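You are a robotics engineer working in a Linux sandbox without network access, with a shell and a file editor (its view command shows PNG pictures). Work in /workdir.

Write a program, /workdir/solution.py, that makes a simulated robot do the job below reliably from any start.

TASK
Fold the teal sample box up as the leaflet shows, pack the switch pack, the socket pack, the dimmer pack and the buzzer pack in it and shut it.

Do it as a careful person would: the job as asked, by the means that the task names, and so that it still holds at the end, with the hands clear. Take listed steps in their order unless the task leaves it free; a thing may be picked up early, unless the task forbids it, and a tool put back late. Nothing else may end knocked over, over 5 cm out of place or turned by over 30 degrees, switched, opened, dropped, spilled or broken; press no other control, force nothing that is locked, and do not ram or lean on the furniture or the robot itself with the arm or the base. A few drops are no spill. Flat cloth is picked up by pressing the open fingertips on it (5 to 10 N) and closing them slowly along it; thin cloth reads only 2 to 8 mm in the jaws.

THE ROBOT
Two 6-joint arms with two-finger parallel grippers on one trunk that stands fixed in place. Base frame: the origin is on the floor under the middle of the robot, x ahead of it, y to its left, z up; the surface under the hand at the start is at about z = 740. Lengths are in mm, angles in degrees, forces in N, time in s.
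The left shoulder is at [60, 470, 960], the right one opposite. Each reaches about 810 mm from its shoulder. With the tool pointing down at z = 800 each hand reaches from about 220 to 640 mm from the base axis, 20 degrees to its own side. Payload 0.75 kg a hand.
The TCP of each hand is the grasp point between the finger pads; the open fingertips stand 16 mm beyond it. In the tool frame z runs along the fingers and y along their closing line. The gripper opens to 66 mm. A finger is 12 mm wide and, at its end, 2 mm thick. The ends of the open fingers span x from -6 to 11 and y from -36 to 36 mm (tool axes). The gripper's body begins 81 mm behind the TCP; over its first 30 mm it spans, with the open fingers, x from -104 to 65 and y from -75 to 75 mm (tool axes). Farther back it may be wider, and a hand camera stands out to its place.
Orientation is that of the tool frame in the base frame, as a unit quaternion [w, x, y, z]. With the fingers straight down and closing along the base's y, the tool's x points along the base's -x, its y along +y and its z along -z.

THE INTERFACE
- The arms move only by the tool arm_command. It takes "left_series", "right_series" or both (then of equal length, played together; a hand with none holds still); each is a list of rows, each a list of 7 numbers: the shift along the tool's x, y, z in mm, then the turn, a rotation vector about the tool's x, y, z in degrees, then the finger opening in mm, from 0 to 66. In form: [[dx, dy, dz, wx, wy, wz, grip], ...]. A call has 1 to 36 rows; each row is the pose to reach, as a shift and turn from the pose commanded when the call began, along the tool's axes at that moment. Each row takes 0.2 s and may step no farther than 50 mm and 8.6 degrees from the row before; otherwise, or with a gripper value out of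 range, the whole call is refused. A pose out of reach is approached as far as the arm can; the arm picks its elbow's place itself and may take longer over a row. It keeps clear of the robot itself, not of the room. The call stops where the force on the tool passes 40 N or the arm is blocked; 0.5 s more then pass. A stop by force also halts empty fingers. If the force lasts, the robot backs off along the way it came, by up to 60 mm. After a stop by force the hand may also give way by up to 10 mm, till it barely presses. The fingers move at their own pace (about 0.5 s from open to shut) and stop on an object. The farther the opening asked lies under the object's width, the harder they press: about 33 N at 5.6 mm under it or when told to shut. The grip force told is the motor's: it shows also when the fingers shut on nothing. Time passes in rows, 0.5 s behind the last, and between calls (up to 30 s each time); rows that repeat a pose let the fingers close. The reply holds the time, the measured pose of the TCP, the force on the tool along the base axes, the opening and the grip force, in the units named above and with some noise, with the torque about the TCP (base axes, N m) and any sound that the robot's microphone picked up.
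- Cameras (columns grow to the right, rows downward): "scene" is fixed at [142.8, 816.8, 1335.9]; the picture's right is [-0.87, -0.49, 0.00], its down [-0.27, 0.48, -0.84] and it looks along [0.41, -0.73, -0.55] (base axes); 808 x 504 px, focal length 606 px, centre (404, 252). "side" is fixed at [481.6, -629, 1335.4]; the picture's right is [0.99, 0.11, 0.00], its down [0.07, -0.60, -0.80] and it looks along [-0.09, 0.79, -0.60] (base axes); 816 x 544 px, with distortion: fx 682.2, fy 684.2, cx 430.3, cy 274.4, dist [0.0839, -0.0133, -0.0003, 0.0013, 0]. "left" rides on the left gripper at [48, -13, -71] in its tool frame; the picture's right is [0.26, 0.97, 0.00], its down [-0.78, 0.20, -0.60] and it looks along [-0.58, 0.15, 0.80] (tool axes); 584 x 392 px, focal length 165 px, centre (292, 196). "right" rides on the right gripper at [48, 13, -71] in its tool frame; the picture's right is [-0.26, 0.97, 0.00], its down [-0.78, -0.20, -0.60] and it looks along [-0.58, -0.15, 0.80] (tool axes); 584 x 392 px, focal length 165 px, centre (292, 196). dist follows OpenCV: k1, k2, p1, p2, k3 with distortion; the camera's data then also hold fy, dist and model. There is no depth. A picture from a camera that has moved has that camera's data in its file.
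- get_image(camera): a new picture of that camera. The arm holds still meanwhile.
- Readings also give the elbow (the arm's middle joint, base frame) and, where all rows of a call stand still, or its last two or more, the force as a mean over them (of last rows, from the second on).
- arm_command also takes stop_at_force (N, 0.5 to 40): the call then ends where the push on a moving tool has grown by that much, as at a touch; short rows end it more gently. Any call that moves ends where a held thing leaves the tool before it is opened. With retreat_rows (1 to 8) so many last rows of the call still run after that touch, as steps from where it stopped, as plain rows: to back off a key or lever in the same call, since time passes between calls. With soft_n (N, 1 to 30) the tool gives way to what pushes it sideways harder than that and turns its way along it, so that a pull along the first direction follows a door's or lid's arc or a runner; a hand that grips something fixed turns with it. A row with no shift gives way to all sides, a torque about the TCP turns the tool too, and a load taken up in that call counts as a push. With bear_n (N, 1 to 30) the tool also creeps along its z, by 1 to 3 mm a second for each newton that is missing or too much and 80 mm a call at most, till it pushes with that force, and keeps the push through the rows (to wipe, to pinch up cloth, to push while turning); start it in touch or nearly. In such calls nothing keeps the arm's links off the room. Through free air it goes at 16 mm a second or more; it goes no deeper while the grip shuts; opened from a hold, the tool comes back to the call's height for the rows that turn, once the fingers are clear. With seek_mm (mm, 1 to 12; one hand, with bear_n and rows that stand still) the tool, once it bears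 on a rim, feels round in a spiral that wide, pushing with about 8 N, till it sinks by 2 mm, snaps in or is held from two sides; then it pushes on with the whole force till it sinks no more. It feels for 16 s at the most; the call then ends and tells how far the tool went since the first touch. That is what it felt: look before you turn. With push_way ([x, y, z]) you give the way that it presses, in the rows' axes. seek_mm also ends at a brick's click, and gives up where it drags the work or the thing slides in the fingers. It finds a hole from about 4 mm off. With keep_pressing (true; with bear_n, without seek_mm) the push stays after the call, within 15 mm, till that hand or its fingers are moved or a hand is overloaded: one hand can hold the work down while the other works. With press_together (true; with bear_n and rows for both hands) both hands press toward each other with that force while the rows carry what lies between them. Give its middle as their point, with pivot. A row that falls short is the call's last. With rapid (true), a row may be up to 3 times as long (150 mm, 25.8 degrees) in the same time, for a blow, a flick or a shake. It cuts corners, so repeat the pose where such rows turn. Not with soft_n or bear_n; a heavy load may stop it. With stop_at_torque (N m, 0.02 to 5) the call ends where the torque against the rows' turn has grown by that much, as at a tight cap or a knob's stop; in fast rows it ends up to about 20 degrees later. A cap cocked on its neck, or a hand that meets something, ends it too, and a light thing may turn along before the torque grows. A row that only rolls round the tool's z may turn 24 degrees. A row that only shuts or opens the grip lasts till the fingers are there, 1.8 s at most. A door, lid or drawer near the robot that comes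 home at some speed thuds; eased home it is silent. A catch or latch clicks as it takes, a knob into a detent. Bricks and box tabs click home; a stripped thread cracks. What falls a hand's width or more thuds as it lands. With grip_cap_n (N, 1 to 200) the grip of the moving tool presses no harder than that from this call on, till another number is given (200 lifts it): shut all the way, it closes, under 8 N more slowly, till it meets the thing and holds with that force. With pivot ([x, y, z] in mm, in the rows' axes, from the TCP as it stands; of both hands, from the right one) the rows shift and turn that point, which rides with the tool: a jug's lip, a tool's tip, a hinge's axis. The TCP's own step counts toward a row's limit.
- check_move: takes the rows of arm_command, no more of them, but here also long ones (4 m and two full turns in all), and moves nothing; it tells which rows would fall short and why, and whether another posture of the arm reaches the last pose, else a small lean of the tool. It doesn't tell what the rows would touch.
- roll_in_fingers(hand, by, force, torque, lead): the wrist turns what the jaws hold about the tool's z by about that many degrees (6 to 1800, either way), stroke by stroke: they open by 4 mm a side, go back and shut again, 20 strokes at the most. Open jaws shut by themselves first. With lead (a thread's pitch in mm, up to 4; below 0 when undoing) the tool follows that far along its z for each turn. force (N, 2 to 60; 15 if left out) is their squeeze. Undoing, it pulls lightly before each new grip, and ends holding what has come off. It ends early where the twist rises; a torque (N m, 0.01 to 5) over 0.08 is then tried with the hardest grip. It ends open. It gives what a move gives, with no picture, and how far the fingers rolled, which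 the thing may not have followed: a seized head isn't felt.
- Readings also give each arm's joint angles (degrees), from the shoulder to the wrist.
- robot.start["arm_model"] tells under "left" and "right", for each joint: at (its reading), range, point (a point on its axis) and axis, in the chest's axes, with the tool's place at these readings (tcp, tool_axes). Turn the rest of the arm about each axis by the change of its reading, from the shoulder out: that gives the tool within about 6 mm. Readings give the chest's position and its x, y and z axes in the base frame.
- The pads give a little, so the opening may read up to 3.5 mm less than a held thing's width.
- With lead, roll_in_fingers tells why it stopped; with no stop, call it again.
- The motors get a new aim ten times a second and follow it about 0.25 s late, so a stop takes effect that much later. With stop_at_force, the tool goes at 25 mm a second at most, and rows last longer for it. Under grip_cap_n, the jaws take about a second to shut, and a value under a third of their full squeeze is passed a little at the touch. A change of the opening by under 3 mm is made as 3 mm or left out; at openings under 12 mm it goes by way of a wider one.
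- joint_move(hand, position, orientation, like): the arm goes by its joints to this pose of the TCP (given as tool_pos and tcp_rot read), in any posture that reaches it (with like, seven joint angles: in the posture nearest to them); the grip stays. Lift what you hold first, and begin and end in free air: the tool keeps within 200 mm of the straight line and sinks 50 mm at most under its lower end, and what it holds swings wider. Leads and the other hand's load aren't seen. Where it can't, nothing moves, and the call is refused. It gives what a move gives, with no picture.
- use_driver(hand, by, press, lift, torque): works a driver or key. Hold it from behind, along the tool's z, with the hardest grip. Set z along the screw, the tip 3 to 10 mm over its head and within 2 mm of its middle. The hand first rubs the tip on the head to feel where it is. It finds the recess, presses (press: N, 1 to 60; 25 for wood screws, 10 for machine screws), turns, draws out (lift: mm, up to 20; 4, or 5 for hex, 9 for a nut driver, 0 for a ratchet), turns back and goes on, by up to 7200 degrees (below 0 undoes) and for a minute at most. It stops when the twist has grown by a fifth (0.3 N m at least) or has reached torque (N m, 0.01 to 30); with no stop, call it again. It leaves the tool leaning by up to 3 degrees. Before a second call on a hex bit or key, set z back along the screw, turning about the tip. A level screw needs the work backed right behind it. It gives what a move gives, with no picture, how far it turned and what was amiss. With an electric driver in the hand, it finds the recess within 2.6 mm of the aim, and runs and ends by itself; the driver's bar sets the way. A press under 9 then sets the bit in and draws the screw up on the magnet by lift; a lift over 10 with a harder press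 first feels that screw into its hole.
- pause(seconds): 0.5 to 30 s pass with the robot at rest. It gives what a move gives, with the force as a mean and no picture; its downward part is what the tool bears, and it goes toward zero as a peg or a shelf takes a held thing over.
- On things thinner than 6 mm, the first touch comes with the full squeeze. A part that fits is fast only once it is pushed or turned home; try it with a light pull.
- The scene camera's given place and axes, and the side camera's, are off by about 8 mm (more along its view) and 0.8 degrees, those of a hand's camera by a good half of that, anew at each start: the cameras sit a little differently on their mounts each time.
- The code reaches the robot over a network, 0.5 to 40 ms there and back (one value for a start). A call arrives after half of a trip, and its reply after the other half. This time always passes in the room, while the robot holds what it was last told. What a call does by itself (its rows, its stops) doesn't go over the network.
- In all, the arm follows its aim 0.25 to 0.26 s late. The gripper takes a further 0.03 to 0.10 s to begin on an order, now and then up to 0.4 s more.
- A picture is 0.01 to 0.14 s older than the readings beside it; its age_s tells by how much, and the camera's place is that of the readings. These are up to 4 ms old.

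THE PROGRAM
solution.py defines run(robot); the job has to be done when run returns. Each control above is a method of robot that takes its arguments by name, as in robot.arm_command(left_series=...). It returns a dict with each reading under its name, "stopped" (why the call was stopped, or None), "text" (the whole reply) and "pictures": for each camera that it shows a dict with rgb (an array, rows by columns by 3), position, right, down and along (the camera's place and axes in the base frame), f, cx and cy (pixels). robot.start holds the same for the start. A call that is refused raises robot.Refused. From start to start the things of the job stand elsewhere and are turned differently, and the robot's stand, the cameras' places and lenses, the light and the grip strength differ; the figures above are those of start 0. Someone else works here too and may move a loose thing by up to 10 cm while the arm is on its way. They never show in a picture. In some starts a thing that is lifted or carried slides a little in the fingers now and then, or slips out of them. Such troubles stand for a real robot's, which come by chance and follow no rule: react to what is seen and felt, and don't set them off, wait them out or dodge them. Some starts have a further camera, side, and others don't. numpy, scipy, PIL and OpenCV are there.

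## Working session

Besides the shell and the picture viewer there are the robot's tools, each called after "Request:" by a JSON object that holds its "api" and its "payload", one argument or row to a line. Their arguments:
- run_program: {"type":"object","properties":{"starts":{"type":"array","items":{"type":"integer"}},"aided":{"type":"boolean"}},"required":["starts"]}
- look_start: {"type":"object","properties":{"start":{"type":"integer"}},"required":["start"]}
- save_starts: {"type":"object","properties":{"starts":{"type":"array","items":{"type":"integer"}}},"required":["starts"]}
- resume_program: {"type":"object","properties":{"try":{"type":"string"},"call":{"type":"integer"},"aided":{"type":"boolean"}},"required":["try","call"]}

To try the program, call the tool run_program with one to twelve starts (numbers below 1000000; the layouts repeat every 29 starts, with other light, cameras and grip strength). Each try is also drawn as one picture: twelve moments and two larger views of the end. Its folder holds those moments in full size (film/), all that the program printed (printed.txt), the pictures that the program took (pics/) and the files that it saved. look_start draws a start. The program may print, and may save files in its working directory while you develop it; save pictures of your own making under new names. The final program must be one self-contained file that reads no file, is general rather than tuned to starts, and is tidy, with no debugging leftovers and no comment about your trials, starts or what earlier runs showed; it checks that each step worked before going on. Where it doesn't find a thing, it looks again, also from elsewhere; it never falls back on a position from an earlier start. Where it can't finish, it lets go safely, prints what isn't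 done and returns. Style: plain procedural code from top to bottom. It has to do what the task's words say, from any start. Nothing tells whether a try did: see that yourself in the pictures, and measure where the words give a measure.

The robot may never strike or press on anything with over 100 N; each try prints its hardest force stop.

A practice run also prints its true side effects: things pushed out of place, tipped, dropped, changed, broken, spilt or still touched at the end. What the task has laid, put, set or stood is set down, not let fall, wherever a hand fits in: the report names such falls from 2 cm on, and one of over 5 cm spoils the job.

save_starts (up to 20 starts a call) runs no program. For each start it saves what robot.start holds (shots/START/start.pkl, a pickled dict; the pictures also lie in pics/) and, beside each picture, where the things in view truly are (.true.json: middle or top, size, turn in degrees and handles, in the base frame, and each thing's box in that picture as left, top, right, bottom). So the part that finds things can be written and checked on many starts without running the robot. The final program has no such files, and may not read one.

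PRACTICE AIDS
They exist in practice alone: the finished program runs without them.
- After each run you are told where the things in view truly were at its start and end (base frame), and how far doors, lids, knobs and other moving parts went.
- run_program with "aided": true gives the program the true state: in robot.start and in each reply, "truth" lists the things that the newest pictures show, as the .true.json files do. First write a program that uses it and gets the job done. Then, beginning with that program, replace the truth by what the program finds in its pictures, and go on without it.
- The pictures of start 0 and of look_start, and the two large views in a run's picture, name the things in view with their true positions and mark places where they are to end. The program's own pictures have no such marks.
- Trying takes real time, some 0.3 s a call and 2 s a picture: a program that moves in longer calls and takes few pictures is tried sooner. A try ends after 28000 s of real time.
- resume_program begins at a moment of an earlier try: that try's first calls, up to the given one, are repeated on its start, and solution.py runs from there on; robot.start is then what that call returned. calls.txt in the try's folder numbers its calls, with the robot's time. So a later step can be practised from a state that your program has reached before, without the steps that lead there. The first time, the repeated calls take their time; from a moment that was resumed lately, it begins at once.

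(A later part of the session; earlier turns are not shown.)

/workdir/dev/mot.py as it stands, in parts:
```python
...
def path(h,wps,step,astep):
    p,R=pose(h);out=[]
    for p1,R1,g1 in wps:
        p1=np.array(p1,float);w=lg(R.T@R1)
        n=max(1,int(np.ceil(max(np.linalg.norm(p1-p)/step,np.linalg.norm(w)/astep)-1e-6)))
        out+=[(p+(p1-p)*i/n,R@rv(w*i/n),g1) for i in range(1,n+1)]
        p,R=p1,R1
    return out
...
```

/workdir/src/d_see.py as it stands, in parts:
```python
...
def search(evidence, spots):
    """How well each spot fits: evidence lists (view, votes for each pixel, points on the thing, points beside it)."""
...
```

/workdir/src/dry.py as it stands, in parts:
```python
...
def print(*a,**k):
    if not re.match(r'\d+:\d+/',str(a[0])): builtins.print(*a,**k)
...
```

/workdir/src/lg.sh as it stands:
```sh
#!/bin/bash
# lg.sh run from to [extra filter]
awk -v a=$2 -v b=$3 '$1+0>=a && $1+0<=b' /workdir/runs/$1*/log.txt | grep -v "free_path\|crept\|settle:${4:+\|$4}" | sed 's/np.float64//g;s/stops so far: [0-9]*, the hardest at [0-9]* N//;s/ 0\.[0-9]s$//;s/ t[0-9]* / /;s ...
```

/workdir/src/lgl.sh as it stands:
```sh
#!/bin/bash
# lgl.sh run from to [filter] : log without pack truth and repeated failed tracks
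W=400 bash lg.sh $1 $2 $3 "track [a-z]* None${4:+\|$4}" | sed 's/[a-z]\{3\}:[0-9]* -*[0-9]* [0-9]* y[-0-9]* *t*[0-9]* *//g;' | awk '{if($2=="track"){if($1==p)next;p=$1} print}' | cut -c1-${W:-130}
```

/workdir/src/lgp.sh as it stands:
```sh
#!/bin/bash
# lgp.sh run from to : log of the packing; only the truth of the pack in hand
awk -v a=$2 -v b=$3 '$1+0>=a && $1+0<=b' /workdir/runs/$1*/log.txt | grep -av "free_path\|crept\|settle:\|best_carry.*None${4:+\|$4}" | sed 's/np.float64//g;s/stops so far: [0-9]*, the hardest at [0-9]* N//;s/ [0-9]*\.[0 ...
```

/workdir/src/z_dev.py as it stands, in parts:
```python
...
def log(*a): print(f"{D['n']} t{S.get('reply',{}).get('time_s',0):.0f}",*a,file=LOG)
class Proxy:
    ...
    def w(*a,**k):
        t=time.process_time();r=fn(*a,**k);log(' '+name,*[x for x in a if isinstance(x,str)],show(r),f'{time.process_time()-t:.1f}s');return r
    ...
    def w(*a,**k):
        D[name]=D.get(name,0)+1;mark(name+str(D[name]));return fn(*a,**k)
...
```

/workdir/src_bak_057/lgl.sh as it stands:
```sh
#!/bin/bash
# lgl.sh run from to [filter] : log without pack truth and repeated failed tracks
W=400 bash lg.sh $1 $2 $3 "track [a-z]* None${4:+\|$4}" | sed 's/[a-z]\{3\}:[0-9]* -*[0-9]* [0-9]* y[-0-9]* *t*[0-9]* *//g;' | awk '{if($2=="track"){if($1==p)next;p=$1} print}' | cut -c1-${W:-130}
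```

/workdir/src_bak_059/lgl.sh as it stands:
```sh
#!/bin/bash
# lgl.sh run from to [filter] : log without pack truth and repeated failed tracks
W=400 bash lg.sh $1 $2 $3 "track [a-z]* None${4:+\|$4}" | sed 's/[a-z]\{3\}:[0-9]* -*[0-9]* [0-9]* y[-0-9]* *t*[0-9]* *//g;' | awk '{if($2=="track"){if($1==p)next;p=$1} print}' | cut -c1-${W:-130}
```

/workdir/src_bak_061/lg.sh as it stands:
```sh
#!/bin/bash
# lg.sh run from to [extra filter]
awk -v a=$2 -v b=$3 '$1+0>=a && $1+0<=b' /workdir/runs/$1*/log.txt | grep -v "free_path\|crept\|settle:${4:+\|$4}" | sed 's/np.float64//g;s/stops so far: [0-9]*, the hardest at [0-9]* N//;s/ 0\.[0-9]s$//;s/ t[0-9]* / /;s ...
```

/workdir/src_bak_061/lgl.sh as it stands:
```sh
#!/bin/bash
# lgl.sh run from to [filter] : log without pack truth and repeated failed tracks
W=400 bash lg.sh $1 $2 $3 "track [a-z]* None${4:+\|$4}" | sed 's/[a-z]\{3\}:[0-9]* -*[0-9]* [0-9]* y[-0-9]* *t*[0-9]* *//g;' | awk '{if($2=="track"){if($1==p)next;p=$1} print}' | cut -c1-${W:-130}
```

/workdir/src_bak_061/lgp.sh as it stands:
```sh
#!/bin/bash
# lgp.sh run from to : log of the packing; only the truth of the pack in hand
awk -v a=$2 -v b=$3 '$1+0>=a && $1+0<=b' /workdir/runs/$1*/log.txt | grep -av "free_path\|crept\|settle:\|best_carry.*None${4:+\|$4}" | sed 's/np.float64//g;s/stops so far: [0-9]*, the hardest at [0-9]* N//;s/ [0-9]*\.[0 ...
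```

View /workdir/runs/062_start18/film.png

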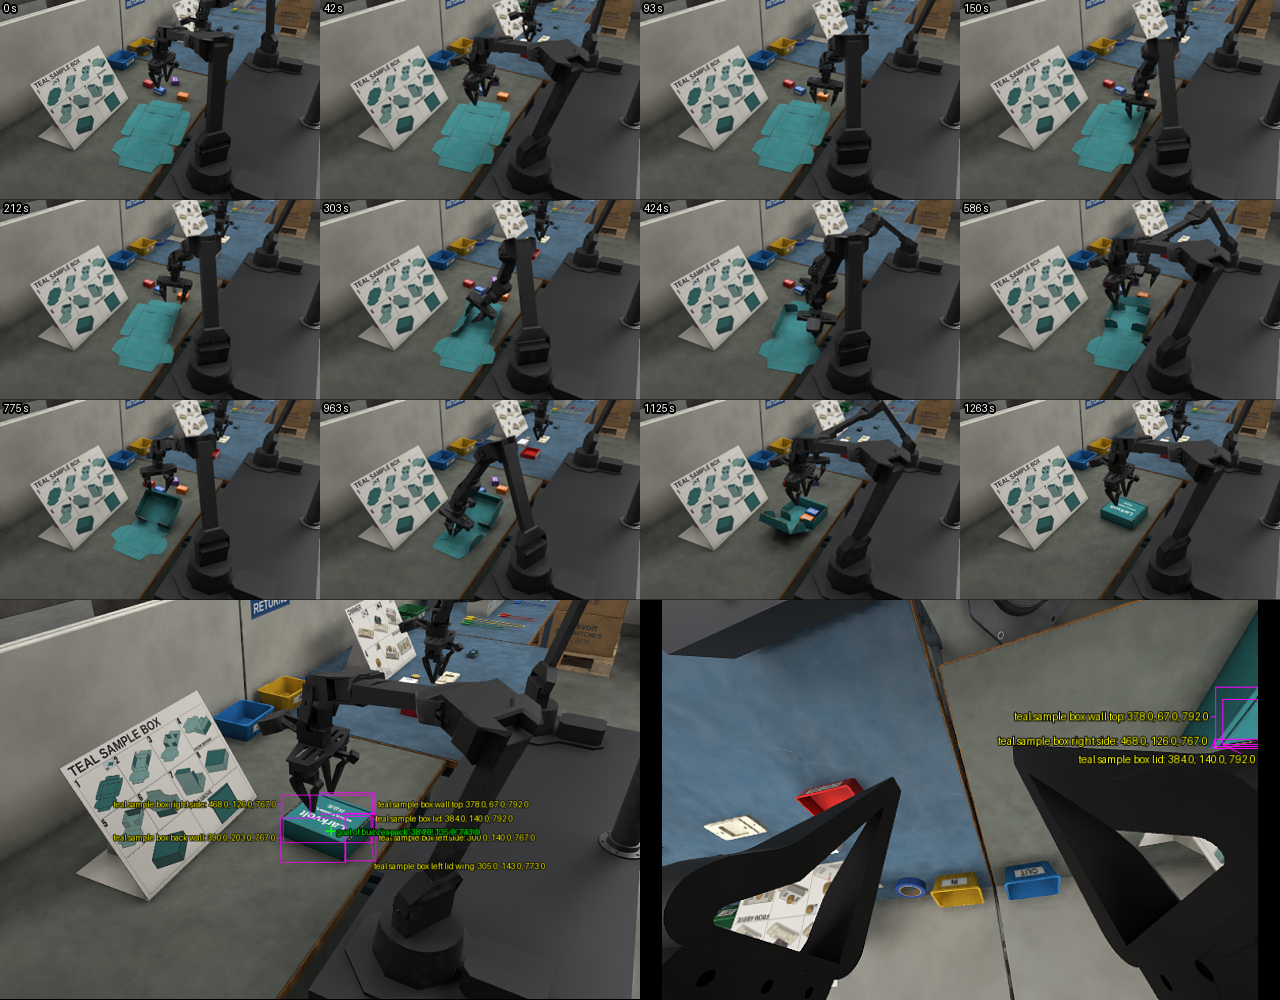

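```bash
cd /workdir/src; sed -i 's#runs/$1\*/log.txt#runs/$1/log.txt#' lg.sh lgp.sh; W=170 bash lgl.sh 062_start1 434 470 | head -60; W=170 bash lgl.sh 062_start15 426 450 | head -40
```

```text
434 pinch:1659 l +[3 -62 17] -[3 -70 17] e3.1 w8.3 F5 | 358 70 y-15 z1 t0 WT=82 IW=98 
435 tip_tray:2086 l +[3 98 132] -[3 99 140] e6.4 w8.5 F18 | 377 146 y-15 z72 t92 LB=91 RB=91 WT=81 IW=99 BW=91 
436 tip_tray:2086 l +[2 -22 93] -[2 -29 98] e3.2 w8.3 F12 | 361 88 y-15 z43 t36 LB=89 RB=86 WT=80 IW=101 BW=36 
437 tip_tray:2088 l +[-2 35 139] -[-1 7 160] e5.9 w34.3 F9 | 361 86 y-15 z41 t35 WT=78 
438 track left d[-0.8 5.1 -0.3] at 353.0 75.9 -15.0 n67 s0.78 WT=84/78 IW=95/101
438 STEP 8 fold the lid's wings and flap
438 plan_for left wing ('left', (1, 0), None)
439 travel:1398 l +[-56 196 91] -[-122 196 91] e2.7 w66.0 F13
440 track left d[-0.3 0.6 0.1] at 352.5 74.9 -15.0 n116 s0.76 WT=84/78
441 lever:1857 l +[-58 197 15] -[-124 197 13] e1.2 w66.0 F6
442 lever:1862 l +[-57 197 8] -[-123 197 5] e2.1 w66.0 F9
444 lever:1864 l +[-62 199 2] -[-128 199 -0] e4.6 w66.0 F14 | BW=35 
445 lever:1865 l +[-63 199 2] -[-122 199 0] e3.7 w58.7 F14 | 360 86 y-15 z41 t35 
446 lever:1871 l +[-62 199 2] -[-100 199 36] e4.2 w49.8 F34
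447 lever:1875 l +[-63 199 2] -[-114 198 27] e4.1 w56.8 F19
448 lever:1878 l +[-57 196 90] -[-123 196 90] e1.5 w66.0 F9
449 track left d[0.2 -0.1 0.1] at 352.7 74.8 -15.0 n117 s0.78 WT=84/78 LW=-1/1~3.0
450 travel:1398 l +[19 57 148] -[-20 3 148] e2.2 w66.0 F17
451 track left d[-1.2 -0.7 0.1] at 351.5 74.1 -14.9 n100 s0.78 WT=84/78 IW=95/101 LW=15/-1~10.0
452 travel:1398 l +[-37 70 94] -[-5 21 125] e1.5 w66.0 F15
453 track left d[2.0 -0.9 0.2] at 353.5 73.2 -14.8 n121 s0.88 WT=84/78 IW=95/101 LW=0/-1~1.1
453 plan_for left wing ('left', (1, 0), None)
454 travel:1398 l +[-58 198 91] -[-124 197 91] e1.2 w66.0 F14
455 track left d[-1.3 1.5 -0.3] at 352.2 74.7 -15.0 n121 s0.80 WT=84/78
456 lever:1857 l +[-56 196 15] -[-122 196 13] e2.9 w66.0 F6
457 lever:1862 l +[-58 197 6] -[-124 197 4] e0.8 w66.0 F7
458 lever:1864 l +[-61 198 2] -[-127 198 -0] e4.2 w66.0 F12
459 lever:1865 l +[-63 198 2] -[-121 199 -0] e3.5 w58.3 F18
460 lever:1871 l +[-62 198 2] -[-100 198 35] e4.3 w49.9 F34 | LW=1 
461 lever:1875 l +[-63 198 2] -[-114 198 27] e3.9 w56.6 F19
462 lever:1878 l +[-59 197 90] -[-125 197 90] e0.4 w65.8 F9
463 track left d[0.3 0.2 0.0] at 352.6 74.9 -15.0 n118 s0.79 WT=84/78 LW=-1/1~3.1
464 travel:1398 l +[18 58 149] -[-20 5 150] e1.7 w65.8 F15
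465 track left d[-1.4 -1.3 0.0] at 351.2 73.5 -15.0 n106 s0.82 WT=84/78 IW=95/101 LW=15/-1~10.0
466 travel:1398 l +[-36 70 94] -[-4 20 124] e1.1 w65.8 F14
467 track left d[1.9 -0.3 0.2] at 353.1 73.2 -14.8 n123 s0.90 WT=84/78 IW=95/101 LW=1/-1~1.1
467 plan_for left wing ('left', (1, 0), None)
468 travel:1398 l +[-58 197 90] -[-124 197 90] e0.5 w65.8 F13
469 track left d[-0.9 1.7 -0.2] at 352.2 74.9 -15.0 n121 s0.80 WT=84/78
470 lever:1857 l +[-57 195 16] -[-123 195 13] e2.7 w65.8 F6
426 pinch:1657 l +[1 -48 17] -[1 -81 17] e1.4 w33.6 F8
427 pinch:1659 l +[1 -60 16] -[1 -69 16] e1.2 w8.4 F22 | 399 136 y0 z2 t0 IW=97 
428 tip_tray:2086 l +[1 97 131] -[1 98 140] e5.0 w8.4 F16 | 400 213 y-1 z73 t93 LB=90 RB=90 FW=90 BW=90 
429 tip_tray:2086 l +[1 -25 94] -[1 -32 99] e0.8 w8.4 F15 | 398 149 y0 z44 t38 LB=86 RB=85 WT=82 IW=99 BW=38 
430 tip_tray:2088 l +[1 31 144] -[1 4 164] e1.5 w34.3 F16 | 398 148 y0 z41 t35 FW=90 WT=80 BW=36 
431 track left d[-2.3 4.8 -0.6] at 393.6 141.6 -0.4 n56 s0.64 BW=29/36
431 STEP 8 fold the lid's wings and flap
431 plan_for left wing ('left', (-1, 0), None)
432 travel:1398 l +[-124 195 91] -[-58 195 91] e2.6 w66.1 F15
433 track left d[-2.1 -0.5 -0.2] at 391.7 136.4 -0.6 n74 s0.97 
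434 lever:1857 l +[-123 196 12] -[-57 196 15] e1.3 w66.1 F9
435 lever:1862 l +[-125 197 5] -[-59 197 7] e0.5 w66.1 F6
436 lever:1864 l +[-128 199 0] -[-62 199 2] e5.0 w66.1 F13 | 398 148 y0 z42 t35 
437 lever:1865 l +[-122 199 -0] -[-63 199 2] e4.1 w58.8 F11 | 398 148 y0 z41 t35 
438 lever:1871 l +[-100 200 35] -[-62 201 2] e5.4 w50.0 F33
439 lever:1875 l +[-113 200 27] -[-63 200 2] e4.7 w56.7 F19
440 lever:1878 l +[-126 198 91] -[-60 198 90] e2.0 w65.5 F10
441 track left d[-0.1 -0.4 0.0] at 391.6 136.0 -0.6 n72 s1.00 LW=0/0~1.9
441 plan_for left wing ('left', (-1, 0), None)
442 lever:1857 l +[-124 196 13] -[-59 196 16] e1.9 w65.5 F9
443 lever:1862 l +[-124 197 3] -[-59 197 6] e1.2 w65.5 F8
447 lever:1864 l +[-127 200 0] -[-61 200 2] e4.4 w65.5 F9
448 lever:1865 l +[-122 200 0] -[-63 200 2] e4.6 w58.4 F11
449 lever:1871 l +[-97 200 34] -[-59 200 2] e4.7 w49.7 F29
450 lever:1875 l +[-111 200 25] -[-59 200 2] e3.6 w57.0 F16
```

```bash
cd /workdir/src; grep -n "def lever_stroke" -B3 -A42 c_model.py; sed -n 1,50p z_dev.py | cut -c1-260
```

```text
115-    return aim(point, z, -roll * y, opening, roll, squeeze)
116-
117-
118:def lever_stroke(name, start, end):
119-    """The inset and the rows (panel angle, tilt, opening) that fold a panel as far as one grip can."""
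120-    length = LENGTH[name]
121-    inset = min((63.2 if start < 12 else 61) - length * cos(start) - sin(start) * (1.5 - .114 * length), length + 4)
122-    if name == "inner wall":  # pinning the narrow wall top at first keeps its crease from taking the bend
123-        inset = min(inset, 4.5 if start < 12 else 36)
124-    along, tilt, bite, rows = np.linspace(1, length, 50), -133 / (length + inset) * (start < 8), None, []
125-    for angle in np.arange(start, end + 1):
126-        x = along * cos(angle) + 1.5 * sin(angle) + inset
127-        z = along * sin(angle) - 1.5 * cos(angle) - (1 if angle < 12 else 1.5)
128-        if bite is None:
129-            bite = max(0, z[-1] * cos(tilt) - x[-1] * sin(tilt))
130-        elif angle - tilt < 60:
131-            tilt = atan(z[-1], x[-1]) - np.degrees(np.arcsin(bite / np.hypot(x[-1], z[-1])))
132-        else:
133-            tilt += np.clip(min(40, atan(z[33], x[33])) - tilt, -2, 1)
134-        depth, across = z * cos(tilt) - x * sin(tilt), x * cos(tilt) + z * sin(tilt)
135-        rows.append((angle, tilt, (across - .114 * depth)[depth >= min(0, depth.max())].max() - 1))
136-        if tilt > 41 or (inset < length and across[-1] < 18):
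137-            break
138-    return inset, rows
139-
140-
141-def press_pose(way, height=0):
142-    """Shut fingertips on a point, with the hand leaning toward an azimuth."""
143-    point, azimuth, lean, roll = way
144-    R = rot(2, azimuth) @ rot(1, lean) @ DOWN @ rot(2, roll)
145-    return on_corner(aim(np.add(point, height * EZ), R[:, 2], R[:, 1], 0))
146-
147-
148-def ear_pose(name, way, angle, opening=0, height=0):
149-    """A pinch on an ear of an upright side."""
150-    roll, lean = way
151-    sx, sy = PANELS[PANELS[name][0]][2][0], PANELS[name][2][1]
152-    out, face = np.array([-sx * sin(angle), sy * cos(angle), 0]), np.array([sx * cos(angle), sy * sin(angle), 0])
153-    point = [sx * 85, sy * 65.7, 27 + height] + 42 * out
154-    return aim(point, out * sin(lean) - EZ * cos(lean), roll * face, opening)
155-
156-
157-def front_pose(way, y, z, lean, opening=0, finger=0, squeeze=0):
158-    """Jaws across the front wall, leaning outward; finger 1 is the inner one."""
159-    roll, x, sway = way
160-    R = rot(1, sway) @ rot(0, lean)


# ======== dev hooks
import sys,pickle,time,traceback
D=dict(n=0,last={},t0=time.process_time(),obs=[])
SHORT={'left side':'LS','right side':'RS','left front ear':'LF','right front ear':'RF','left back ear':'LB','right back ear':'RB','front wall':'FW','wall top':'WT','inner wall':'IW','back wall':'BW','lid':'LID','left wing':'LW','right wing':'RW','flap':'FL'}
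LOG=open('log.txt','w',buffering=1)
def f0(v): return ' '.join(f'{x:.0f}' for x in v)
def f1(v): return ' '.join(f'{x:.1f}' for x in v)
def tangles():
    T={t['name'].replace('teal sample box','').strip().replace('lid wing','wing').replace('lid flap','flap'):t for t in (D.get('truth') or [])}
    return T,{n:T[n]['now'] for n in SHORT if n in T and 'now' in T[n]}
def tline():
    T,A=tangles();out=[]
    if '' in T:
        b=T[''];k=f"{f0(b['centre'][:2])} y{b['yaw']:.0f} z{b['centre'][2]-740:.0f} t{b['tilt']}"
        if k!=D['last'].get('b'): D['last']['b']=k;out.append(k)
    for n,a in A.items():
        if abs(a-D['last'].get(n,0))>=1: D['last'][n]=a;out.append(f'{SHORT[n]}={a:.0f}')
    for n in PACK_COLOURS:
        if n in T:
            k=f"{f0(T[n]['centre'])} y{T[n]['yaw']:.0f} t{T[n]['tilt']}"
            if k!=D['last'].get(n): D['last'][n]=k;out.append(n[:3]+':'+k)
    return ' '.join(out)
def log(*a): print(f"{D['n']} t{S.get('reply',{}).get('time_s',0):.0f}",*a,file=LOG)
class Proxy:
    def __init__(s,r): s.r=r;s.start=r.start;s.Refused=r.Refused;D['truth']=r.start.get('truth')
    def __getattr__(s,k):
        def f(**a):
            D['c']=D.get('c',0)+1
            if D['c']>CALLS: raise KeyError('call limit')
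            r=getattr(s.r,k)(**a);D['n']+=1;D['truth']=r.get('truth') or D.get('truth');return r
        return f
_go=go
def go(hand,poses,*a,**k):
    ok=_go(hand,poses,*a,**k);fr=sys._getframe(1);r=S['reply'];m=measured(hand)
    log(f"{fr.f_code.co_name}:{fr.f_lineno}",hand[0],'+['+f0(unplaced(tip_of(m,1),S['box']))+'] -['+f0(unplaced(tip_of(m,-1),S['box']))+']',f"e{norm(tip_of(m)-tip_of(wanted(hand))):.1f} w{m[2]:.1f} F{norm(np.array(r[hand+'_ft_force'])):.0f} |",tline(),*[l[:90]
    return ok
_track=track_box
def track_box(view,spot,unsure):
    f=_track(view,spot,unsure);A=tangles()[1]
    D['obs'].append(dict(n=D['n'],view={k:view[k] for k in('camera','rgb','dist','at','f','centre','axes','clear')},spot=spot,unsure=unsure,angles=dict(S['angles']),true=A,tb=tangles()[0].get('')))
    log(' track',view['camera'],f and f"d[{f1(f['spot']-S['box'])}] at {f1(f['spot'])} n{f['count']} s{f['share']:.2f} "+' '.join(f"{SHORT[n]}={f['angles'][n]:.0f}/{A.get(n,-1):.0f}"+(f"~{f['spread'][(9+NAMES.index(n),)*2]**.5:.1f}" if n in unsure else '') for
    return f
_look=look
def look(c):
    p=c in HANDS and measured(c)[0];v=_look(c)
    if c in HANDS and norm(measured(c)[0]-p)>.5: log(' crept',f1(measured(c)[0]-p))
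    return v
def logged(name,show=lambda r:r):
```

```bash
cd /workdir/src; for s in 10 12 14 18 20 21 26 27; do echo == $s; grep -a -A14 "STEP 8" ../runs/062_start$s/log.txt | grep -a "track\|lever:186[45]\|lever:1871" | sed 's/np.float64//g;s/ t[0-9]* / /;s/  */ /g' | cut -c1-120 | head -4; grep -a -B3 "STEP 8" ../runs/062_start$s/log.txt | grep -ao "| [0-9]* [0-9]* y[-0-9]* z[0-9]* t[0-9]*" | tail -1; done
```

```text
== 10
462 track left d[-1.0 -0.2 -0.2] at 393.0 135.2 -0.0 n121 s0.78 
462 track left None
465 lever:1864 l +[-60 199 3] -[-126 198 1] e2.8 w65.8 F17 | 
466 lever:1865 l +[-60 199 3] -[-120 199 1] e2.3 w59.8 F17 | 
== 12
440 track left d[0.9 2.8 -0.0] at 395.8 142.5 1.7 n120 s0.78 
440 track left None
446 lever:1864 l +[-61 199 4] -[-126 199 1] e3.5 w65.1 F20 | 399 153 y1 z41 t35 
447 lever:1865 l +[-61 199 4] -[-120 199 1] e2.5 w58.8 F19 | 398 152 y1 z41 t35 
== 14
394 track left d[-1.4 -0.4 -0.2] at 407.4 118.6 -0.3 n125 s0.80 
394 track left None
397 lever:1864 l +[-60 198 3] -[-126 198 1] e2.2 w65.4 F20 | BW=36 
398 lever:1865 l +[-60 198 3] -[-121 198 1] e1.7 w60.7 F18 | 
== 18
430 track left d[-1.0 0.7 0.1] at 395.5 138.0 -1.2 n122 s0.79 
430 track left None
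436 lever:1864 l +[-62 198 2] -[-128 197 0] e4.2 w65.5 F15 | 
437 lever:1865 l +[-63 197 2] -[-122 198 0] e3.2 w58.5 F13 | 398 153 y0 z41 t35 
== 20
395 track left d[0.5 -0.0 -0.0] at 396.4 138.4 -0.0 n119 s0.78 WT=84/80
395 track left None
398 lever:1864 l +[-61 198 3] -[-126 199 1] e3.3 w65.6 F17 | 
399 lever:1865 l +[-61 199 2] -[-121 199 0] e2.5 w59.5 F19 | 
== 21
492 track left d[0.3 0.8 -0.1] at 390.6 118.3 0.3 n120 s0.78 
492 track left None
495 lever:1864 l +[-59 198 4] -[-124 198 1] e1.4 w65.5 F18 | 
496 lever:1865 l +[-59 198 4] -[-120 199 1] e1.5 w61.4 F18 | 
== 26
398 track left d[1.0 -2.7 0.1] at 442.1 135.3 15.0 n70 s0.81 
404 track left None
404 track left d[-1.4 3.9 -0.8] at 440.7 139.3 14.3 n76 s0.78 WT=84/79 IW=95/100 BW=31/36
404 track left d[-1.1 3.2 -0.7] at 441.0 138.5 14.4 n85 s0.88 WT=84/79 IW=95/100
== 27
509 track left d[-1.2 0.8 0.1] at 394.4 141.4 0.5 n120 s0.81 
509 track left None
515 lever:1864 l +[-60 197 4] -[-126 197 1] e2.4 w66.0 F21 | 
516 lever:1865 l +[-60 197 4] -[-121 197 1] e1.4 w61.0 F14 | 394 156 y1 z42 t35 
```

```bash
cd /workdir/src; cat > /tmp/lev.py <<'EOF'
import re,sys,glob
sys.path.insert(0,'.')
H={'left side':(0,-1,84,50,'LS'),'right side':(0,1,84,50,'RS'),'inner wall':(1,-1,126,49,'IW'),'left wing':(0,-1,80,40,'LW'),'right wing':(0,1,80,40,'RW'),'flap':(1,1,247,42,'FL')}
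for run in sys.argv[1:]:
  for d in sorted(glob.glob(f'/workdir/runs/{run}*/log.txt')):
    L=open(d,errors='ignore').read().split('\n');name=None;T={};cur=None;out=[]
    for l in L:
        m=re.search(r'plan_for (.*?) \(',l)
        if m: name=m.group(1)
        if 'track' not in l:
            for k,v in re.findall(r' ([A-Z]{2,3})=(-?\d+)',l): T[k]=int(v)
        m=re.search(r'^(\d+) t\d+ lever:(\d+) (.) \+\[(.*?)\] -\[(.*?)\] e(\S+) w(\S+) F(\d+)',l)
        if m and name in H:
            ax,sg,hg,ln,sh=H[name];a=[float(x) for x in m.group(4).split()];b=[float(x) for x in m.group(5).split()]
            if a[ax]*sg>b[ax]*sg: a,b=b,a
            ln_=int(m.group(2))
            if cur is None: cur=dict(n=m.group(1),start=T.get(sh,0),base=ln_,txt='')
            k=ln_-cur['base']
            if k==7: cur['txt']+=f" in{hg-a[ax]*sg:.0f} z{a[2]:.0f}"
            if k==8: cur['txt']+=f"/{hg-a[ax]*sg:.0f} out{b[ax]*sg-hg-ln:.0f} w{m.group(7)}"
            if k==14: cur['txt']+=f" top{T.get(sh,0)}"
            if k==21:
                if cur['start']<8: out.append(f"{cur['n']} {sh}{m.group(3)}{cur['txt']}")
                cur=None
    print(d.split('/')[-2],' | '.join(out))
EOF
python3 /tmp/lev.py 062
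```

```text
062_start1 31 RSl in15 z1/15 out-1 w64.1 top55 | 100 LSl in13 z1/13 out-1 w62.4 top52 | 259 IWl in8 z1/5 out-4 w50.0 top7 | 270 IWl in9 z1/6 out-4 w51.6 top44 | 441 LWl in18 z2/17 out2 w58.7 top0 | 456 LWl in19 z2/17 out1 w58.3 top1 | 470 LWl in18 z1/17 out1 w58.2 in18 z1/17 out0 w57.2 in20 z2/14 out4 w58.6 top1 | 497 LWl in19 z2/18 out1 w58.8 top0
062_start10 29 LSl in12 z3/12 out-2 w60.3 top7 | 37 LSl in11 z3/10 out-2 w58.7 top58 | 127 RSl in16 z3/15 out0 w64.9 in16 z3/16 out-2 w63.5 top52 | 305 IWl in6 z2/6 out-1 w54.3 top33 | 463 LWl in20 z3/20 out0 w59.8 top62 | 512 RWl in26 z3/25 out0 w65.3 in23 z3/24 out-2 w61.4 top14 | 567 FLl in21 z3/21 out0 w62.8 top64
062_start11 31 LSl in11 z4/10 out-1 w59.2 top52 | 133 RSl in14 z4/14 out0 w64.0 top50 | 317 IWl in5 z4/6 out-1 w53.8 top34
062_start12 32 RSl in14 z3/15 out0 w64.7 top55 | 127 LSl in14 z3/14 out-1 w63.0 top53 | 316 IWl in8 z2/8 out-1 w56.1 in6 z3/6 out-1 w53.5 top32 | 441 LWl in19 z4/19 out0 w58.8 top1 | 458 LWl in21 z4/21 out0 w60.7 top64 | 493 RWl in22 z4/22 out2 w64.3 top68 | 528 FLl in21 z4/21 out-1 w62.8 top65
062_start14 28 LSl in12 z3/12 out0 w62.0 top53 | 115 RSl in16 z2/16 out-1 w64.7 top54 | 256 IWl in7 z3/7 out-2 w55.0 top31 | 395 LWl in20 z3/20 out1 w60.7 top63 | 427 RWl in23 z3/23 out1 w64.5 top68 | 467 FLl in20 z3/21 out0 w62.8 top64
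062_start15 32 LSl in13 z3/12 out0 w61.6 top51 | 123 RSl in13 z1/13 out0 w62.6 top52 | 282 IWl in6 z2/6 out-1 w53.9 top36 | 434 LWl in18 z2/17 out2 w58.8 top0 | 442 LWl in19 z2/17 out2 w58.4 top0 | 453 LWl in18 z2/17 out2 w59.1 top0 | 461 LWl in18 z2/18 out2 w59.1 top0
062_start18 31 LSl in13 z3/12 out-2 w60.8 top50 | 127 RSl in15 z2/15 out-1 w64.1 top54 | 284 IWl in8 z3/7 out-1 w54.9 top35 | 431 LWl in18 z2/17 out2 w58.5 top0 | 448 LWl in18 z2/18 out1 w58.5 top1 | 465 LWl in19 z2/18 out1 w58.8 top1 | 482 LWl in19 z2/18 out0 w58.5 top4 | 490 LWl in20 z3/19 out0 w58.5 top65 | 530 RWl in24 z2/24 out1 w65.5 in23 z2/23 out0 w63.8 top16 | 581 FLl in21 z2/21 out0 w62.7 top14
062_start20 29 LSl in12 z2/11 out0 w60.5 top52 | 120 RSl in15 z2/13 out-2 w61.9 top20 | 267 IWl in6 z2/6 out-1 w54.4 top29 | 396 LWl in19 z3/19 out1 w59.5 top62 | 441 RWl in24 z2/24 out2 w65.6 in24 z2/24 out-1 w63.6 top18 | 492 FLl in21 z2/21 out0 w62.2 top64
062_start21 32 LSl in12 z3/11 out-1 w60.2 top2 | 42 LSl in11 z3/11 out-1 w60.2 top54 | 143 RSl in14 z4/15 out0 w64.5 top54 | 298 IWl in6 z2/6 out-1 w54.3 top31 | 493 LWl in21 z4/21 out0 w61.4 top64 | 529 RWl in23 z4/24 out2 w65.5 in23 z4/23 out-1 w62.3 top63 | 570 FLl in21 z4/22 out-1 w62.7 top65
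062_start24 32 LSl in11 z3/10 out0 w60.4 top52 | 87 RSl in23 z4/22 out-8 w64.4 top0 | 100 RSl in14 z3/14 out-1 w63.6 top53
062_start26 26 LSl in11 z3/10 out-1 w59.5 top51 | 126 RSl in15 z4/15 out-1 w64.5 top19 | 278 IWl in6 z4/6 out-1 w53.8 top32 | 407 LWl in20 z3/20 out1 w60.6 top63 | 445 RWl in20 z4/20 out1 w61.9 top65 | 478 FLl in20 z3/20 out-1 w61.9 top64
062_start27 31 RSl in14 z4/14 out-1 w63.1 top14 | 139 LSl in13 z4/13 out-1 w62.2 top0 | 150 LSl in13 z4/13 out0 w63.2 top53 | 337 IWl in6 z4/5 out-1 w53.8 top23 | 510 LWl in20 z4/20 out1 w61.0 top63 | 562 RWl in23 z4/23 out0 w62.8 top17 | 609 FLl in20 z4/20 out-1 w61.6 top3 | 624 FLl in20 z4/20 out-2 w60.6 top65
```

```bash
cd /workdir/src; W=165 bash lgl.sh 062_start24 28 223 'lever:18[56]\|lever:1875\|lever:1878\|travel' | head -120
```

```text
28 fit_blank (116, (0.82)) 1.2s
28 arm_errors (83, (6.1), array([458.6, 144. , -15.7, 465.1, 142.3, -16.1]), array([-1.6, -0. , -0.3, 4.1, 0.6, 1.1]), array([-0.5, -0.5, 0.7, 1.7, -1.4, -2.6]))
28 arm_errors (77, (5.6), array([464.4, 140.5, -16.1, 465.4, 142.2, -16.1]), array([-1.6, 0.1, -0.4, 4.1, 0.6, 1.1]), array([-0.5, -0.5, 0.7, 1.7, -1.4, -2.6]))
28 arm_errors (76, (5.7), array([464.2, 141.2, -16.1, 465.4, 142.2, -16.1]), array([-1.6, 0. , -0.4, 4.1, 0.6, 1.1]), array([-0.5, -0.6, 0.8, 1.7, -1.4, -2.8]))
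28 arm_errors (79, (5.9), array([464.5, 142.5, -16. , 465.3, 142.2, -16. ]), array([-1.6, 0. , -0.3, 4.1, 0.6, 1.1]), array([-0.5, -0.5, 0.7, 1.7, -1.4, -2.6]))
28 arm_errors (80, (5.9), array([464.5, 142.6, -16.1, 465.2, 142.1, -16.1]), array([-1.6, 0. , -0.3, 4.1, 0.6, 1.1]), array([-0.5, -0.5, 0.7, 1.7, -1.4, -2.6]))
28 arm_errors (81, (6.0), array([464.8, 142.1, -16.1, 465.2, 142.3, -16.1]), array([-1.6, 0. , -0.3, 4.1, 0.6, 1.1]), array([-0.5, -0.5, 0.8, 1.7, -1.4, -2.7]))
28 arm_errors (81, (5.9), array([464.9, 142.5, -16.1, 465.3, 142.3, -16. ]), array([-1.6, 0. , -0.3, 4.1, 0.6, 1.1]), array([-0.5, -0.5, 0.7, 1.7, -1.4, -2.6]))
28 arm_errors (78, (5.5), array([465. , 142.5, -16.1, 465.6, 142.2, -15.9]), array([-1.6, 0.1, -0.4, 4.1, 0.6, 1.1]), array([-0.5, -0.5, 0.7, 1.7, -1.4, -2.6]))
28 arm_errors (64, (9.7), array([464.4, 143.5, -16. , 465.5, 140.4, -15.8]), array([-1.4, 0.2, -0.6, 4.1, 0.6, 1.3]), array([-0.4, -0.4, 0.6, 1.7, -1.4, -2.6]))
28 arm_errors (75, (5.3), array([465.3, 142.4, -16.1, 466.2, 142.3, -15.8]), array([-1.7, 0.1, -0.5, 4.1, 0.6, 1.1]), array([-0.5, -0.5, 0.7, 1.7, -1.4, -2.6]))
28 arm_errors (73, (4.9), array([464.7, 142.9, -16. , 465.7, 141.9, -15.9]), array([-1.6, -0. , -0.3, 4.2, 0.6, 1. ]), array([-0.4, -0.5, 0.7, 1.7, -1.4, -2.6]))
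28 arm_errors (77, (5.9), array([465.2, 142.4, -16.1, 465.6, 141.7, -16. ]), array([-1.6, 0. , -0.4, 4.1, 0.6, 1. ]), array([-0.5, -0.5, 0.7, 1.7, -1.4, -2.6]))
28 arm_errors (77, (5.7), array([465.3, 142.3, -16.1, 465.3, 141.8, -15.9]), array([-1.6, -0. , -0.3, 4.1, 0.6, 1.1]), array([-0.5, -0.5, 0.7, 1.7, -1.4, -2.6]))
28 arm_errors (82, (6.2), array([465.3, 142.2, -16.1, 465. , 142.2, -16. ]), array([-1.6, 0. , -0.3, 4.1, 0.6, 1.1]), array([-0.5, -0.5, 0.7, 1.7, -1.4, -2.6]))
28 fit_blank (202, (0.86))
28 fit_blank (130, (0.94))
28 fit_blank (189, (0.9))
28 fit_blank (254, (0.94))
28 survey ({'switch pack': array([ 477.9, -116. , 25.6]), 'socket pack': array([ 577.2, -190.6, 65.8]), 'dimmer pack': array([ 631.7, -108. , -19.3]), 'buzzer pack':
28 STEP 1 fold the sides up
28 plan_for left side ('left', (-1, -45), None)
31 track left d[0.1 -0.2 0.2] at 465.2 142.1 -15.8 n111 s0.90 
36 lever:1871 l +[-114 46 41] -[-72 46 5] e0.8 w55.3 F36 | LS=52 
39 track left d[-0.0 -0.4 -0.2] at 465.1 141.6 -16.1 n105 s0.88 LS=23/23~1.8
39 plan_for left side ('left', (-1, -45), None)
47 lever:1871 l +[-104 45 36] -[-68 45 5] e0.3 w47.4 F32 | LS=80 
50 track left d[0.0 -0.2 -0.1] at 465.1 141.4 -16.2 n102 s0.86 LS=39/38~1.2
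50 plan_for left side ('left', (-1, -45), None)
60 lever:1871 l +[-81 45 17] -[-67 45 5] e0.0 w17.9 F18 | 465 140 y-16 z1 t0 LS=118 STOP stopped in row 22 (left hand): the force on the tool passed its limit at 40 
63 track left d[9.5 -4.1 0.1] at 474.6 137.3 -16.0 n100 s0.86 LS=63/62~0.9
63 plan_for left side ('left', (-1, -45), None)
72 lever:1871 l +[-75 46 29] -[-45 46 5] e0.0 w39.3 F34 | LS=116 left hand out of reach, approached as far as the arm can: row 13 (row 13: joint 2 at its e STOP None
75 track left d[-0.4 -0.3 -0.5] at 474.2 137.0 -16.6 n57 s0.93 LS=94/92~2.2
75 better_spot ([], [array([380., 160., 15.])]) 8.7s
77 track left d[-5.9 -8.9 0.5] at 468.3 128.1 -16.1 n97 s0.69 LS=94/65 RS=28/0
78 slide_box:1772 l +[-103 -0 71] -[-66 0 71] e2.8 w36.9 F5
79 pinch:1657 l +[-102 -1 20] -[-65 -1 20] e2.7 w36.9 F7
81 pinch:1659 l +[-84 1 24] -[-82 1 24] e6.2 w1.9 F7 | 471 138 y-16 z2 t0 LS=89 
82 slide_box:1774 l +[-160 -37 23] -[-159 -36 24] e8.9 w1.9 F17 | 382 169 y15 z2 t0 
83 slide_box:1778 l +[-97 1 90] -[-68 1 90] e3.8 w29.9 F10 | 389 170 y16 z2 t0 LS=65 
84 track left d[-14.4 -3.4 1.1] at 372.5 156.2 16.1 n67 s0.63 LS=92/65 RS=29/0
84 plan_for right side ('left', (-1, 0), None) 10.3s
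86 track left d[17.6 12.9 0.4] at 390.1 169.2 16.5 n63 s0.78 LS=37/65 RS=32/0
86 plan_for right side ('left', (-1, 0), None)
96 lever:1871 l +[91 5 29] -[62 4 4] e5.2 w38.8 F21
99 track left d[-0.3 2.6 -0.3] at 389.8 171.8 16.1 n74 s1.00 LS=40/65 RS=0/0~1.9
99 plan_for right side ('left', (-1, 0), None)
105 lever:1871 l +[115 3 40] -[72 3 4] e3.1 w55.8 F20 | RS=53 
108 track left d[-0.3 -1.1 0.1] at 389.5 170.7 16.2 n70 s0.99 LS=41/65 RS=20/22~2.3
108 plan_for right side ('left', (-1, 0), None)
121 lever:1871 l +[105 2 35] -[70 2 4] e2.6 w46.6 F15 | 375 168 y15 z1 t0 RS=58 
124 track left d[-13.2 -1.0 -1.0] at 376.3 169.7 15.2 n65 s0.97 LS=41/65 RS=38/38~1.3
124 plan_for right side ('left', (-1, 0), None)
134 lever:1871 l +[75 3 13] -[65 3 4] e4.2 w12.9 F17 | 374 168 y15 z1 t0 RS=135 RF=-1 RB=-1 
137 track left d[-1.7 1.4 -0.2] at 374.6 171.1 15.0 n67 s0.93 LS=42/65 RS=74/73~0.7
137 plan_for right side ('left', (-1, 0), None)
148 lever:1871 l +[58 3 24] -[33 3 4] e3.4 w31.6 F23 | RS=141 RF=-13 RB=-13 
151 track left d[-1.4 -2.9 -0.1] at 373.2 168.1 14.9 n84 s0.97 LS=42/65 RS=78/77~0.7
151 plan_for right side ('left', (-1, 0), None)
161 lever:1871 l +[57 3 25] -[30 3 4] e3.1 w34.3 F22 | RS=140 RF=-12 RB=-12 
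164 track left d[0.1 -1.0 -0.0] at 373.3 167.2 14.9 n86 s0.98 LS=41/65 RS=80/79~0.7
164 plan_for right side ('left', (-1, 0), None)
173 lever:1871 l +[58 3 24] -[31 3 4] e3.0 w33.3 F20 | RS=141 RF=-12 RB=-12 
176 track left d[-0.6 0.7 0.1] at 372.7 167.9 15.0 n84 s0.97 LS=40/65 RS=81/80~0.7
176 STEP 2 turn the left front ear in
176 plan_for left front ear ('left', (-1, 22), ((55, -158, 3.0), 240, 38, 270))
178 track right d[-0.6 1.6 -0.1] at 372.2 169.4 14.9 n62 s0.98 LS=40/65
179 hold_down:1822 r +[56 -157 12] -[56 -157 12] e4.4 w0.0 F16
181 hold_down:1825 r +[53 -159 3] -[53 -159 3] e2.4 w0.0 F18
183 track left d[-0.3 -0.5 0.6] at 371.9 169.0 15.6 n55 s0.72 LS=41/65
184 fold_ear:1929 l +[-99 -108 75] -[-134 -108 75] e3.3 w35.0 F6
185 pinch:1657 l +[-99 -108 29] -[-134 -108 29] e1.9 w35.0 F7 | LS=60 LF=-3 
187 pinch:1659 l +[-110 -108 28] -[-120 -108 28] e1.9 w9.2 F11 | 370 167 y15 z2 t1 LS=48 LF=-7 FW=-2 IW=1 
188 fold_ear:1939 l +[-66 -108 93] -[-102 -108 94] e3.6 w35.7 F10 | 370 167 y15 z2 t0 LS=65 LF=0 FW=-1 
189 track left d[0.4 -0.0 -0.2] at 372.2 169.0 15.4 n53 s0.74 LS=41/65 LF=8/0~1.9
189 plan_for left front ear ('left', (-1, 22), ((55, -158, 3.0), 240, 38, 270))
190 fold_ear:1929 l +[-92 -104 74] -[-127 -109 73] e1.8 w35.7 F7
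191 pinch:1657 l +[-93 -105 27] -[-128 -110 27] e0.2 w35.9 F7 | LS=64 
192 pinch:1659 l +[-102 -108 29] -[-111 -109 29] e4.3 w8.8 F10 | LS=62 LF=-8 
193 fold_ear:1939 l +[-62 -105 93] -[-98 -110 93] e3.8 w36.4 F9 | LS=65 LF=-0 
194 track left d[0.5 0.8 -0.3] at 372.7 169.8 15.1 n49 s0.67 LS=43/65 LF=11/-0~2.2
194 plan_for left front ear ('left', (-1, 22), ((55, -158, 3.0), 240, 38, 270))
195 fold_ear:1929 l +[-87 -105 74] -[-122 -112 74] e2.8 w36.4 F6
196 pinch:1657 l +[-90 -101 26] -[-126 -108 26] e3.8 w36.4 F7
200 pinch:1659 l +[-94 -107 31] -[-101 -109 31] e9.2 w7.3 F18 | 370 167 y15 z3 t1 LS=78 LF=-9 FW=1 
201 fold_ear:1939 l +[-60 -101 94] -[-96 -108 94] e3.9 w36.4 F9 | 370 167 y15 z2 t0 LS=65 LF=-0 FW=-2 
202 track left d[-0.7 -1.1 0.4] at 372.0 168.6 15.5 n53 s0.76 LS=43/65 LF=9/-0~1.9
202 plan_for left front ear ('left', (-1, 22), ((55, -158, 3.0), 240, 38, 270))
203 fold_ear:1929 l +[-90 -106 73] -[-126 -111 73] e1.8 w36.4 F8
204 pinch:1657 l +[-89 -105 28] -[-125 -110 28] e1.6 w36.4 F8
206 pinch:1659 l +[-96 -108 30] -[-104 -110 30] e8.7 w7.5 F15 | 370 167 y15 z4 t2 LS=75 LF=-10 FW=2 BW=-1 
207 fold_ear:1939 l +[-61 -103 95] -[-96 -108 95] e2.8 w35.5 F10 | 370 167 y15 z2 t0 LS=65 LF=-0 FW=-2 BW=-0 
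208 track left d[0.1 0.1 -0.1] at 372.1 168.7 15.4 n49 s0.64 LS=43/65 LF=9/-0~1.9
208 plan_for left front ear ('left', (-1, 22), ((55, -158, 3.0), 240, 38, 270))
209 fold_ear:1929 l +[-89 -106 74] -[-124 -112 74] e2.5 w35.5 F7
210 pinch:1657 l +[-91 -105 28] -[-126 -110 28] e1.4 w35.5 F6
211 pinch:1659 l +[-98 -108 30] -[-106 -109 29] e5.7 w8.3 F11 | 370 167 y15 z3 t1 LS=71 LF=-10 FW=1 
212 fold_ear:1939 l +[-61 -104 95] -[-97 -110 95] e1.6 w36.4 F9 | 370 167 y15 z2 t0 LS=65 LF=-0 FW=-1 
213 track left d[-0.1 0.1 0.0] at 372.0 168.8 15.4 n51 s0.67 LS=44/65 LF=10/-0~2.1
213 plan_for left front ear ('left', (-1, 22), ((55, -158, 3.0), 240, 38, 270))
214 fold_ear:1929 l +[-88 -104 73] -[-124 -111 73] e1.3 w36.4 F6
215 pinch:1657 l +[-87 -104 28] -[-123 -111 28] e1.5 w36.4 F7
217 pinch:1659 l +[-94 -109 30] -[-101 -110 30] e9.3 w7.0 F9 | 370 167 y15 z4 t2 LS=78 LF=-9 FW=2 BW=-1 
218 fold_ear:1939 l +[-59 -103 95] -[-95 -109 96] e2.0 w36.4 F11 | 370 167 y15 z2 t0 LS=65 LF=-0 FW=-2 BW=0 
219 track left d[-0.6 -0.3 0.2] at 371.4 168.6 15.6 n53 s0.71 LS=43/65 LF=10/-0~2.1
220 hands_clear:2274 l +[-52 -102 176] -[-99 -110 176] e1.0 w48.3 F9
221 hands_clear:2274 r +[55 -154 87] -[51 -163 79] e1.3 w12.1 F8
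```

```bash
cd /workdir/src; W=260 bash lgl.sh 062_start24 50 78 | head -40; sed -n 63,121p f_find.py
```

```text
50 track left d[0.0 -0.2 -0.1] at 465.1 141.4 -16.2 n102 s0.86 LS=39/38~1.2
50 plan_for left side ('left', (-1, -45), None)
51 lever:1857 l +[-131 45 47] -[-66 45 47] e2.1 w65.6 F7
53 lever:1860 l +[-130 46 25] -[-65 46 24] e1.5 w65.6 F7
54 lever:1862 l +[-125 44 6] -[-59 44 6] e1.0 w65.6 F14
58 lever:1864 l +[-128 45 4] -[-62 45 3] e0.0 w65.6 F3 | STOP stopped in row 1 (left hand): the force on the tool passed its limit at 40 N (th
59 lever:1865 l +[-120 46 3] -[-66 46 3] e3.8 w54.4 F17 | 464 141 y-16 z1 t0 LS=39 
60 lever:1871 l +[-81 45 17] -[-67 45 5] e0.0 w17.9 F18 | 465 140 y-16 z1 t0 LS=118 STOP stopped in row 22 (left hand): the force on the tool passed its limit at 40 N (t
61 lever:1875 l +[-103 43 22] -[-59 43 4] e1.9 w47.8 F19 | 473 137 y-16 z1 t0 LS=65 
62 lever:1878 l +[-123 44 97] -[-57 45 99] e8.5 w66.0 F10 | 473 137 y-16 z2 t0 LS=62 
63 track left d[9.5 -4.1 0.1] at 474.6 137.3 -16.0 n100 s0.86 LS=63/62~0.9
63 plan_for left side ('left', (-1, -45), None)
64 lever:1857 l +[-111 45 66] -[-45 45 67] e8.6 w66.0 F14
68 lever:1860 l +[-115 45 38] -[-49 45 38] e2.0 w66.0 F7
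69 lever:1862 l +[-108 45 7] -[-42 45 7] e0.7 w66.0 F14
70 lever:1864 l +[-107 46 3] -[-42 46 3] e1.1 w65.5 F21 | 473 137 y-16 z1 t0 
71 lever:1865 l +[-100 46 3] -[-45 46 3] e1.5 w55.4 F17 | LS=67 
72 lever:1871 l +[-75 46 29] -[-45 46 5] e0.0 w39.3 F34 | LS=116 left hand out of reach, approached as far as the arm can: row 13 (row 13: joint 2 at its e STOP None
73 lever:1875 l +[-72 46 25] -[-47 46 5] e0.0 w31.3 F21 | LS=124 left hand out of reach, approached as far as the arm can: row 1 (row 1: joint 2 at its end STOP None
74 lever:1878 l +[-89 45 45] -[-42 45 5] e0.0 w60.9 F23 | 474 136 y-16 z1 t0 LS=92 STOP stopped in row 1 (left hand): the force on the tool passed its limit at 47 N (th
75 track left d[-0.4 -0.3 -0.5] at 474.2 137.0 -16.6 n57 s0.93 LS=94/92~2.2
75 better_spot ([], [array([380., 160., 15.])]) 8.7s
76 travel:1398 l +[-100 0 87] -[-63 0 87] e5.4 w36.9 F19 | 493 131 y-16 z2 t0 LS=65 
77 track left d[-5.9 -8.9 0.5] at 468.3 128.1 -16.1 n97 s0.69 LS=94/65 RS=28/0
78 slide_box:1772 l +[-103 -0 71] -[-66 0 71] e2.8 w36.9 F5
def find_box(views, anywhere=False):
    """The spot at which the box, folded as it is, fits these pictures best."""
    evidence = [box_evidence(view, S["angles"], S["box"]) for view in views]
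    if anywhere:
        return best_spot(evidence, grid(range(240, 580, 22), range(-150, 420, 22), range(-180, 180, 12)), 22, 12)[0]
    return best_spot(evidence, S["box"] + grid(*[range(-126, 127, 18)] * 2, range(-36, 37, 9)), 18, 9)[0]


def apart(a, b):
    """How far the box's rim moves between two spots."""
    return norm(np.subtract(a, b)[:2]) + 2 * abs(wrap(a[2] - b[2]))


def sight_pack(view, name, misfit):
    """The pack as find_pack gives it, if it shows this clearly and is not too far from a hand's camera."""
    found = find_pack(view, name, STANCES) if name in S["stance"] else find_pack(view, name)
    near = found and (view["camera"] not in HANDS or norm(found[1][:2] - view["at"][:2]) < 330)
    return found if near and found[0] < misfit else None


def note_packs(view):
    """Take over the places of those packs on the table that show clearly in a picture and are not where they were."""
    for name in S["packs"].keys() - S["stance"].keys():
        found = sight_pack(view, name, 1.5)
        if found and norm((found[1] - S["packs"][name])[:2]) > 18:
            S["packs"][name] = found[1]


def see_box(hand, unsure=(), guesses=({},), higher=25):
    """Look at the box, from elsewhere if need be. unsure: how far creases may be off; guesses: how they may stand."""
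    unsure, known = dict(unsure), S["angles"]
    if known["floor"] > 10 and len(guesses) == 1:
        guesses = [{}, {"floor": 0, "back wall": known["back wall"] - 3}]
    for attempt, style in enumerate(LOOKOUTS):
        view, fits = look(hand), []
        for searching in (False, True):
            for guess in guesses:
                S["angles"] = {**known, **guess}
                fits.append(track_box(view, find_box([view]) if searching else S["box"], unsure))
            S["angles"] = known
            fit = max(filter(None, fits), key=lambda f: f["count"] * f["share"], default=None)
            if fit and fit["share"] > 0.65:
                break
        if fit:
            S["box"] = fit["spot"]
            if all(fit["spread"][(9 + NAMES.index(name),) * 2] < 3 ** 2 for name in unsure) or attempt > 1:
                S["angles"] = {name: angle * (name in unsure or abs(angle) > 3) for name, angle in fit["angles"].items()}
                note_packs(view)
                return
        elif attempt:
            S["box"] = find_box([look(camera) for camera in S["cameras"]])
        elif not is_holding(hand):
            go(hand, [shifted(wanted(hand), max(TABLE + 125 + higher - tip_of(wanted(hand))[2], 1) * EZ)])
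        pose = lookout(hand, placed([0, 30, 0], S["box"]), (style[0] + higher, *style[1:]))
        if pose:
            travel(hand, pose)
    raise GiveUp("the box cannot be made out")
```

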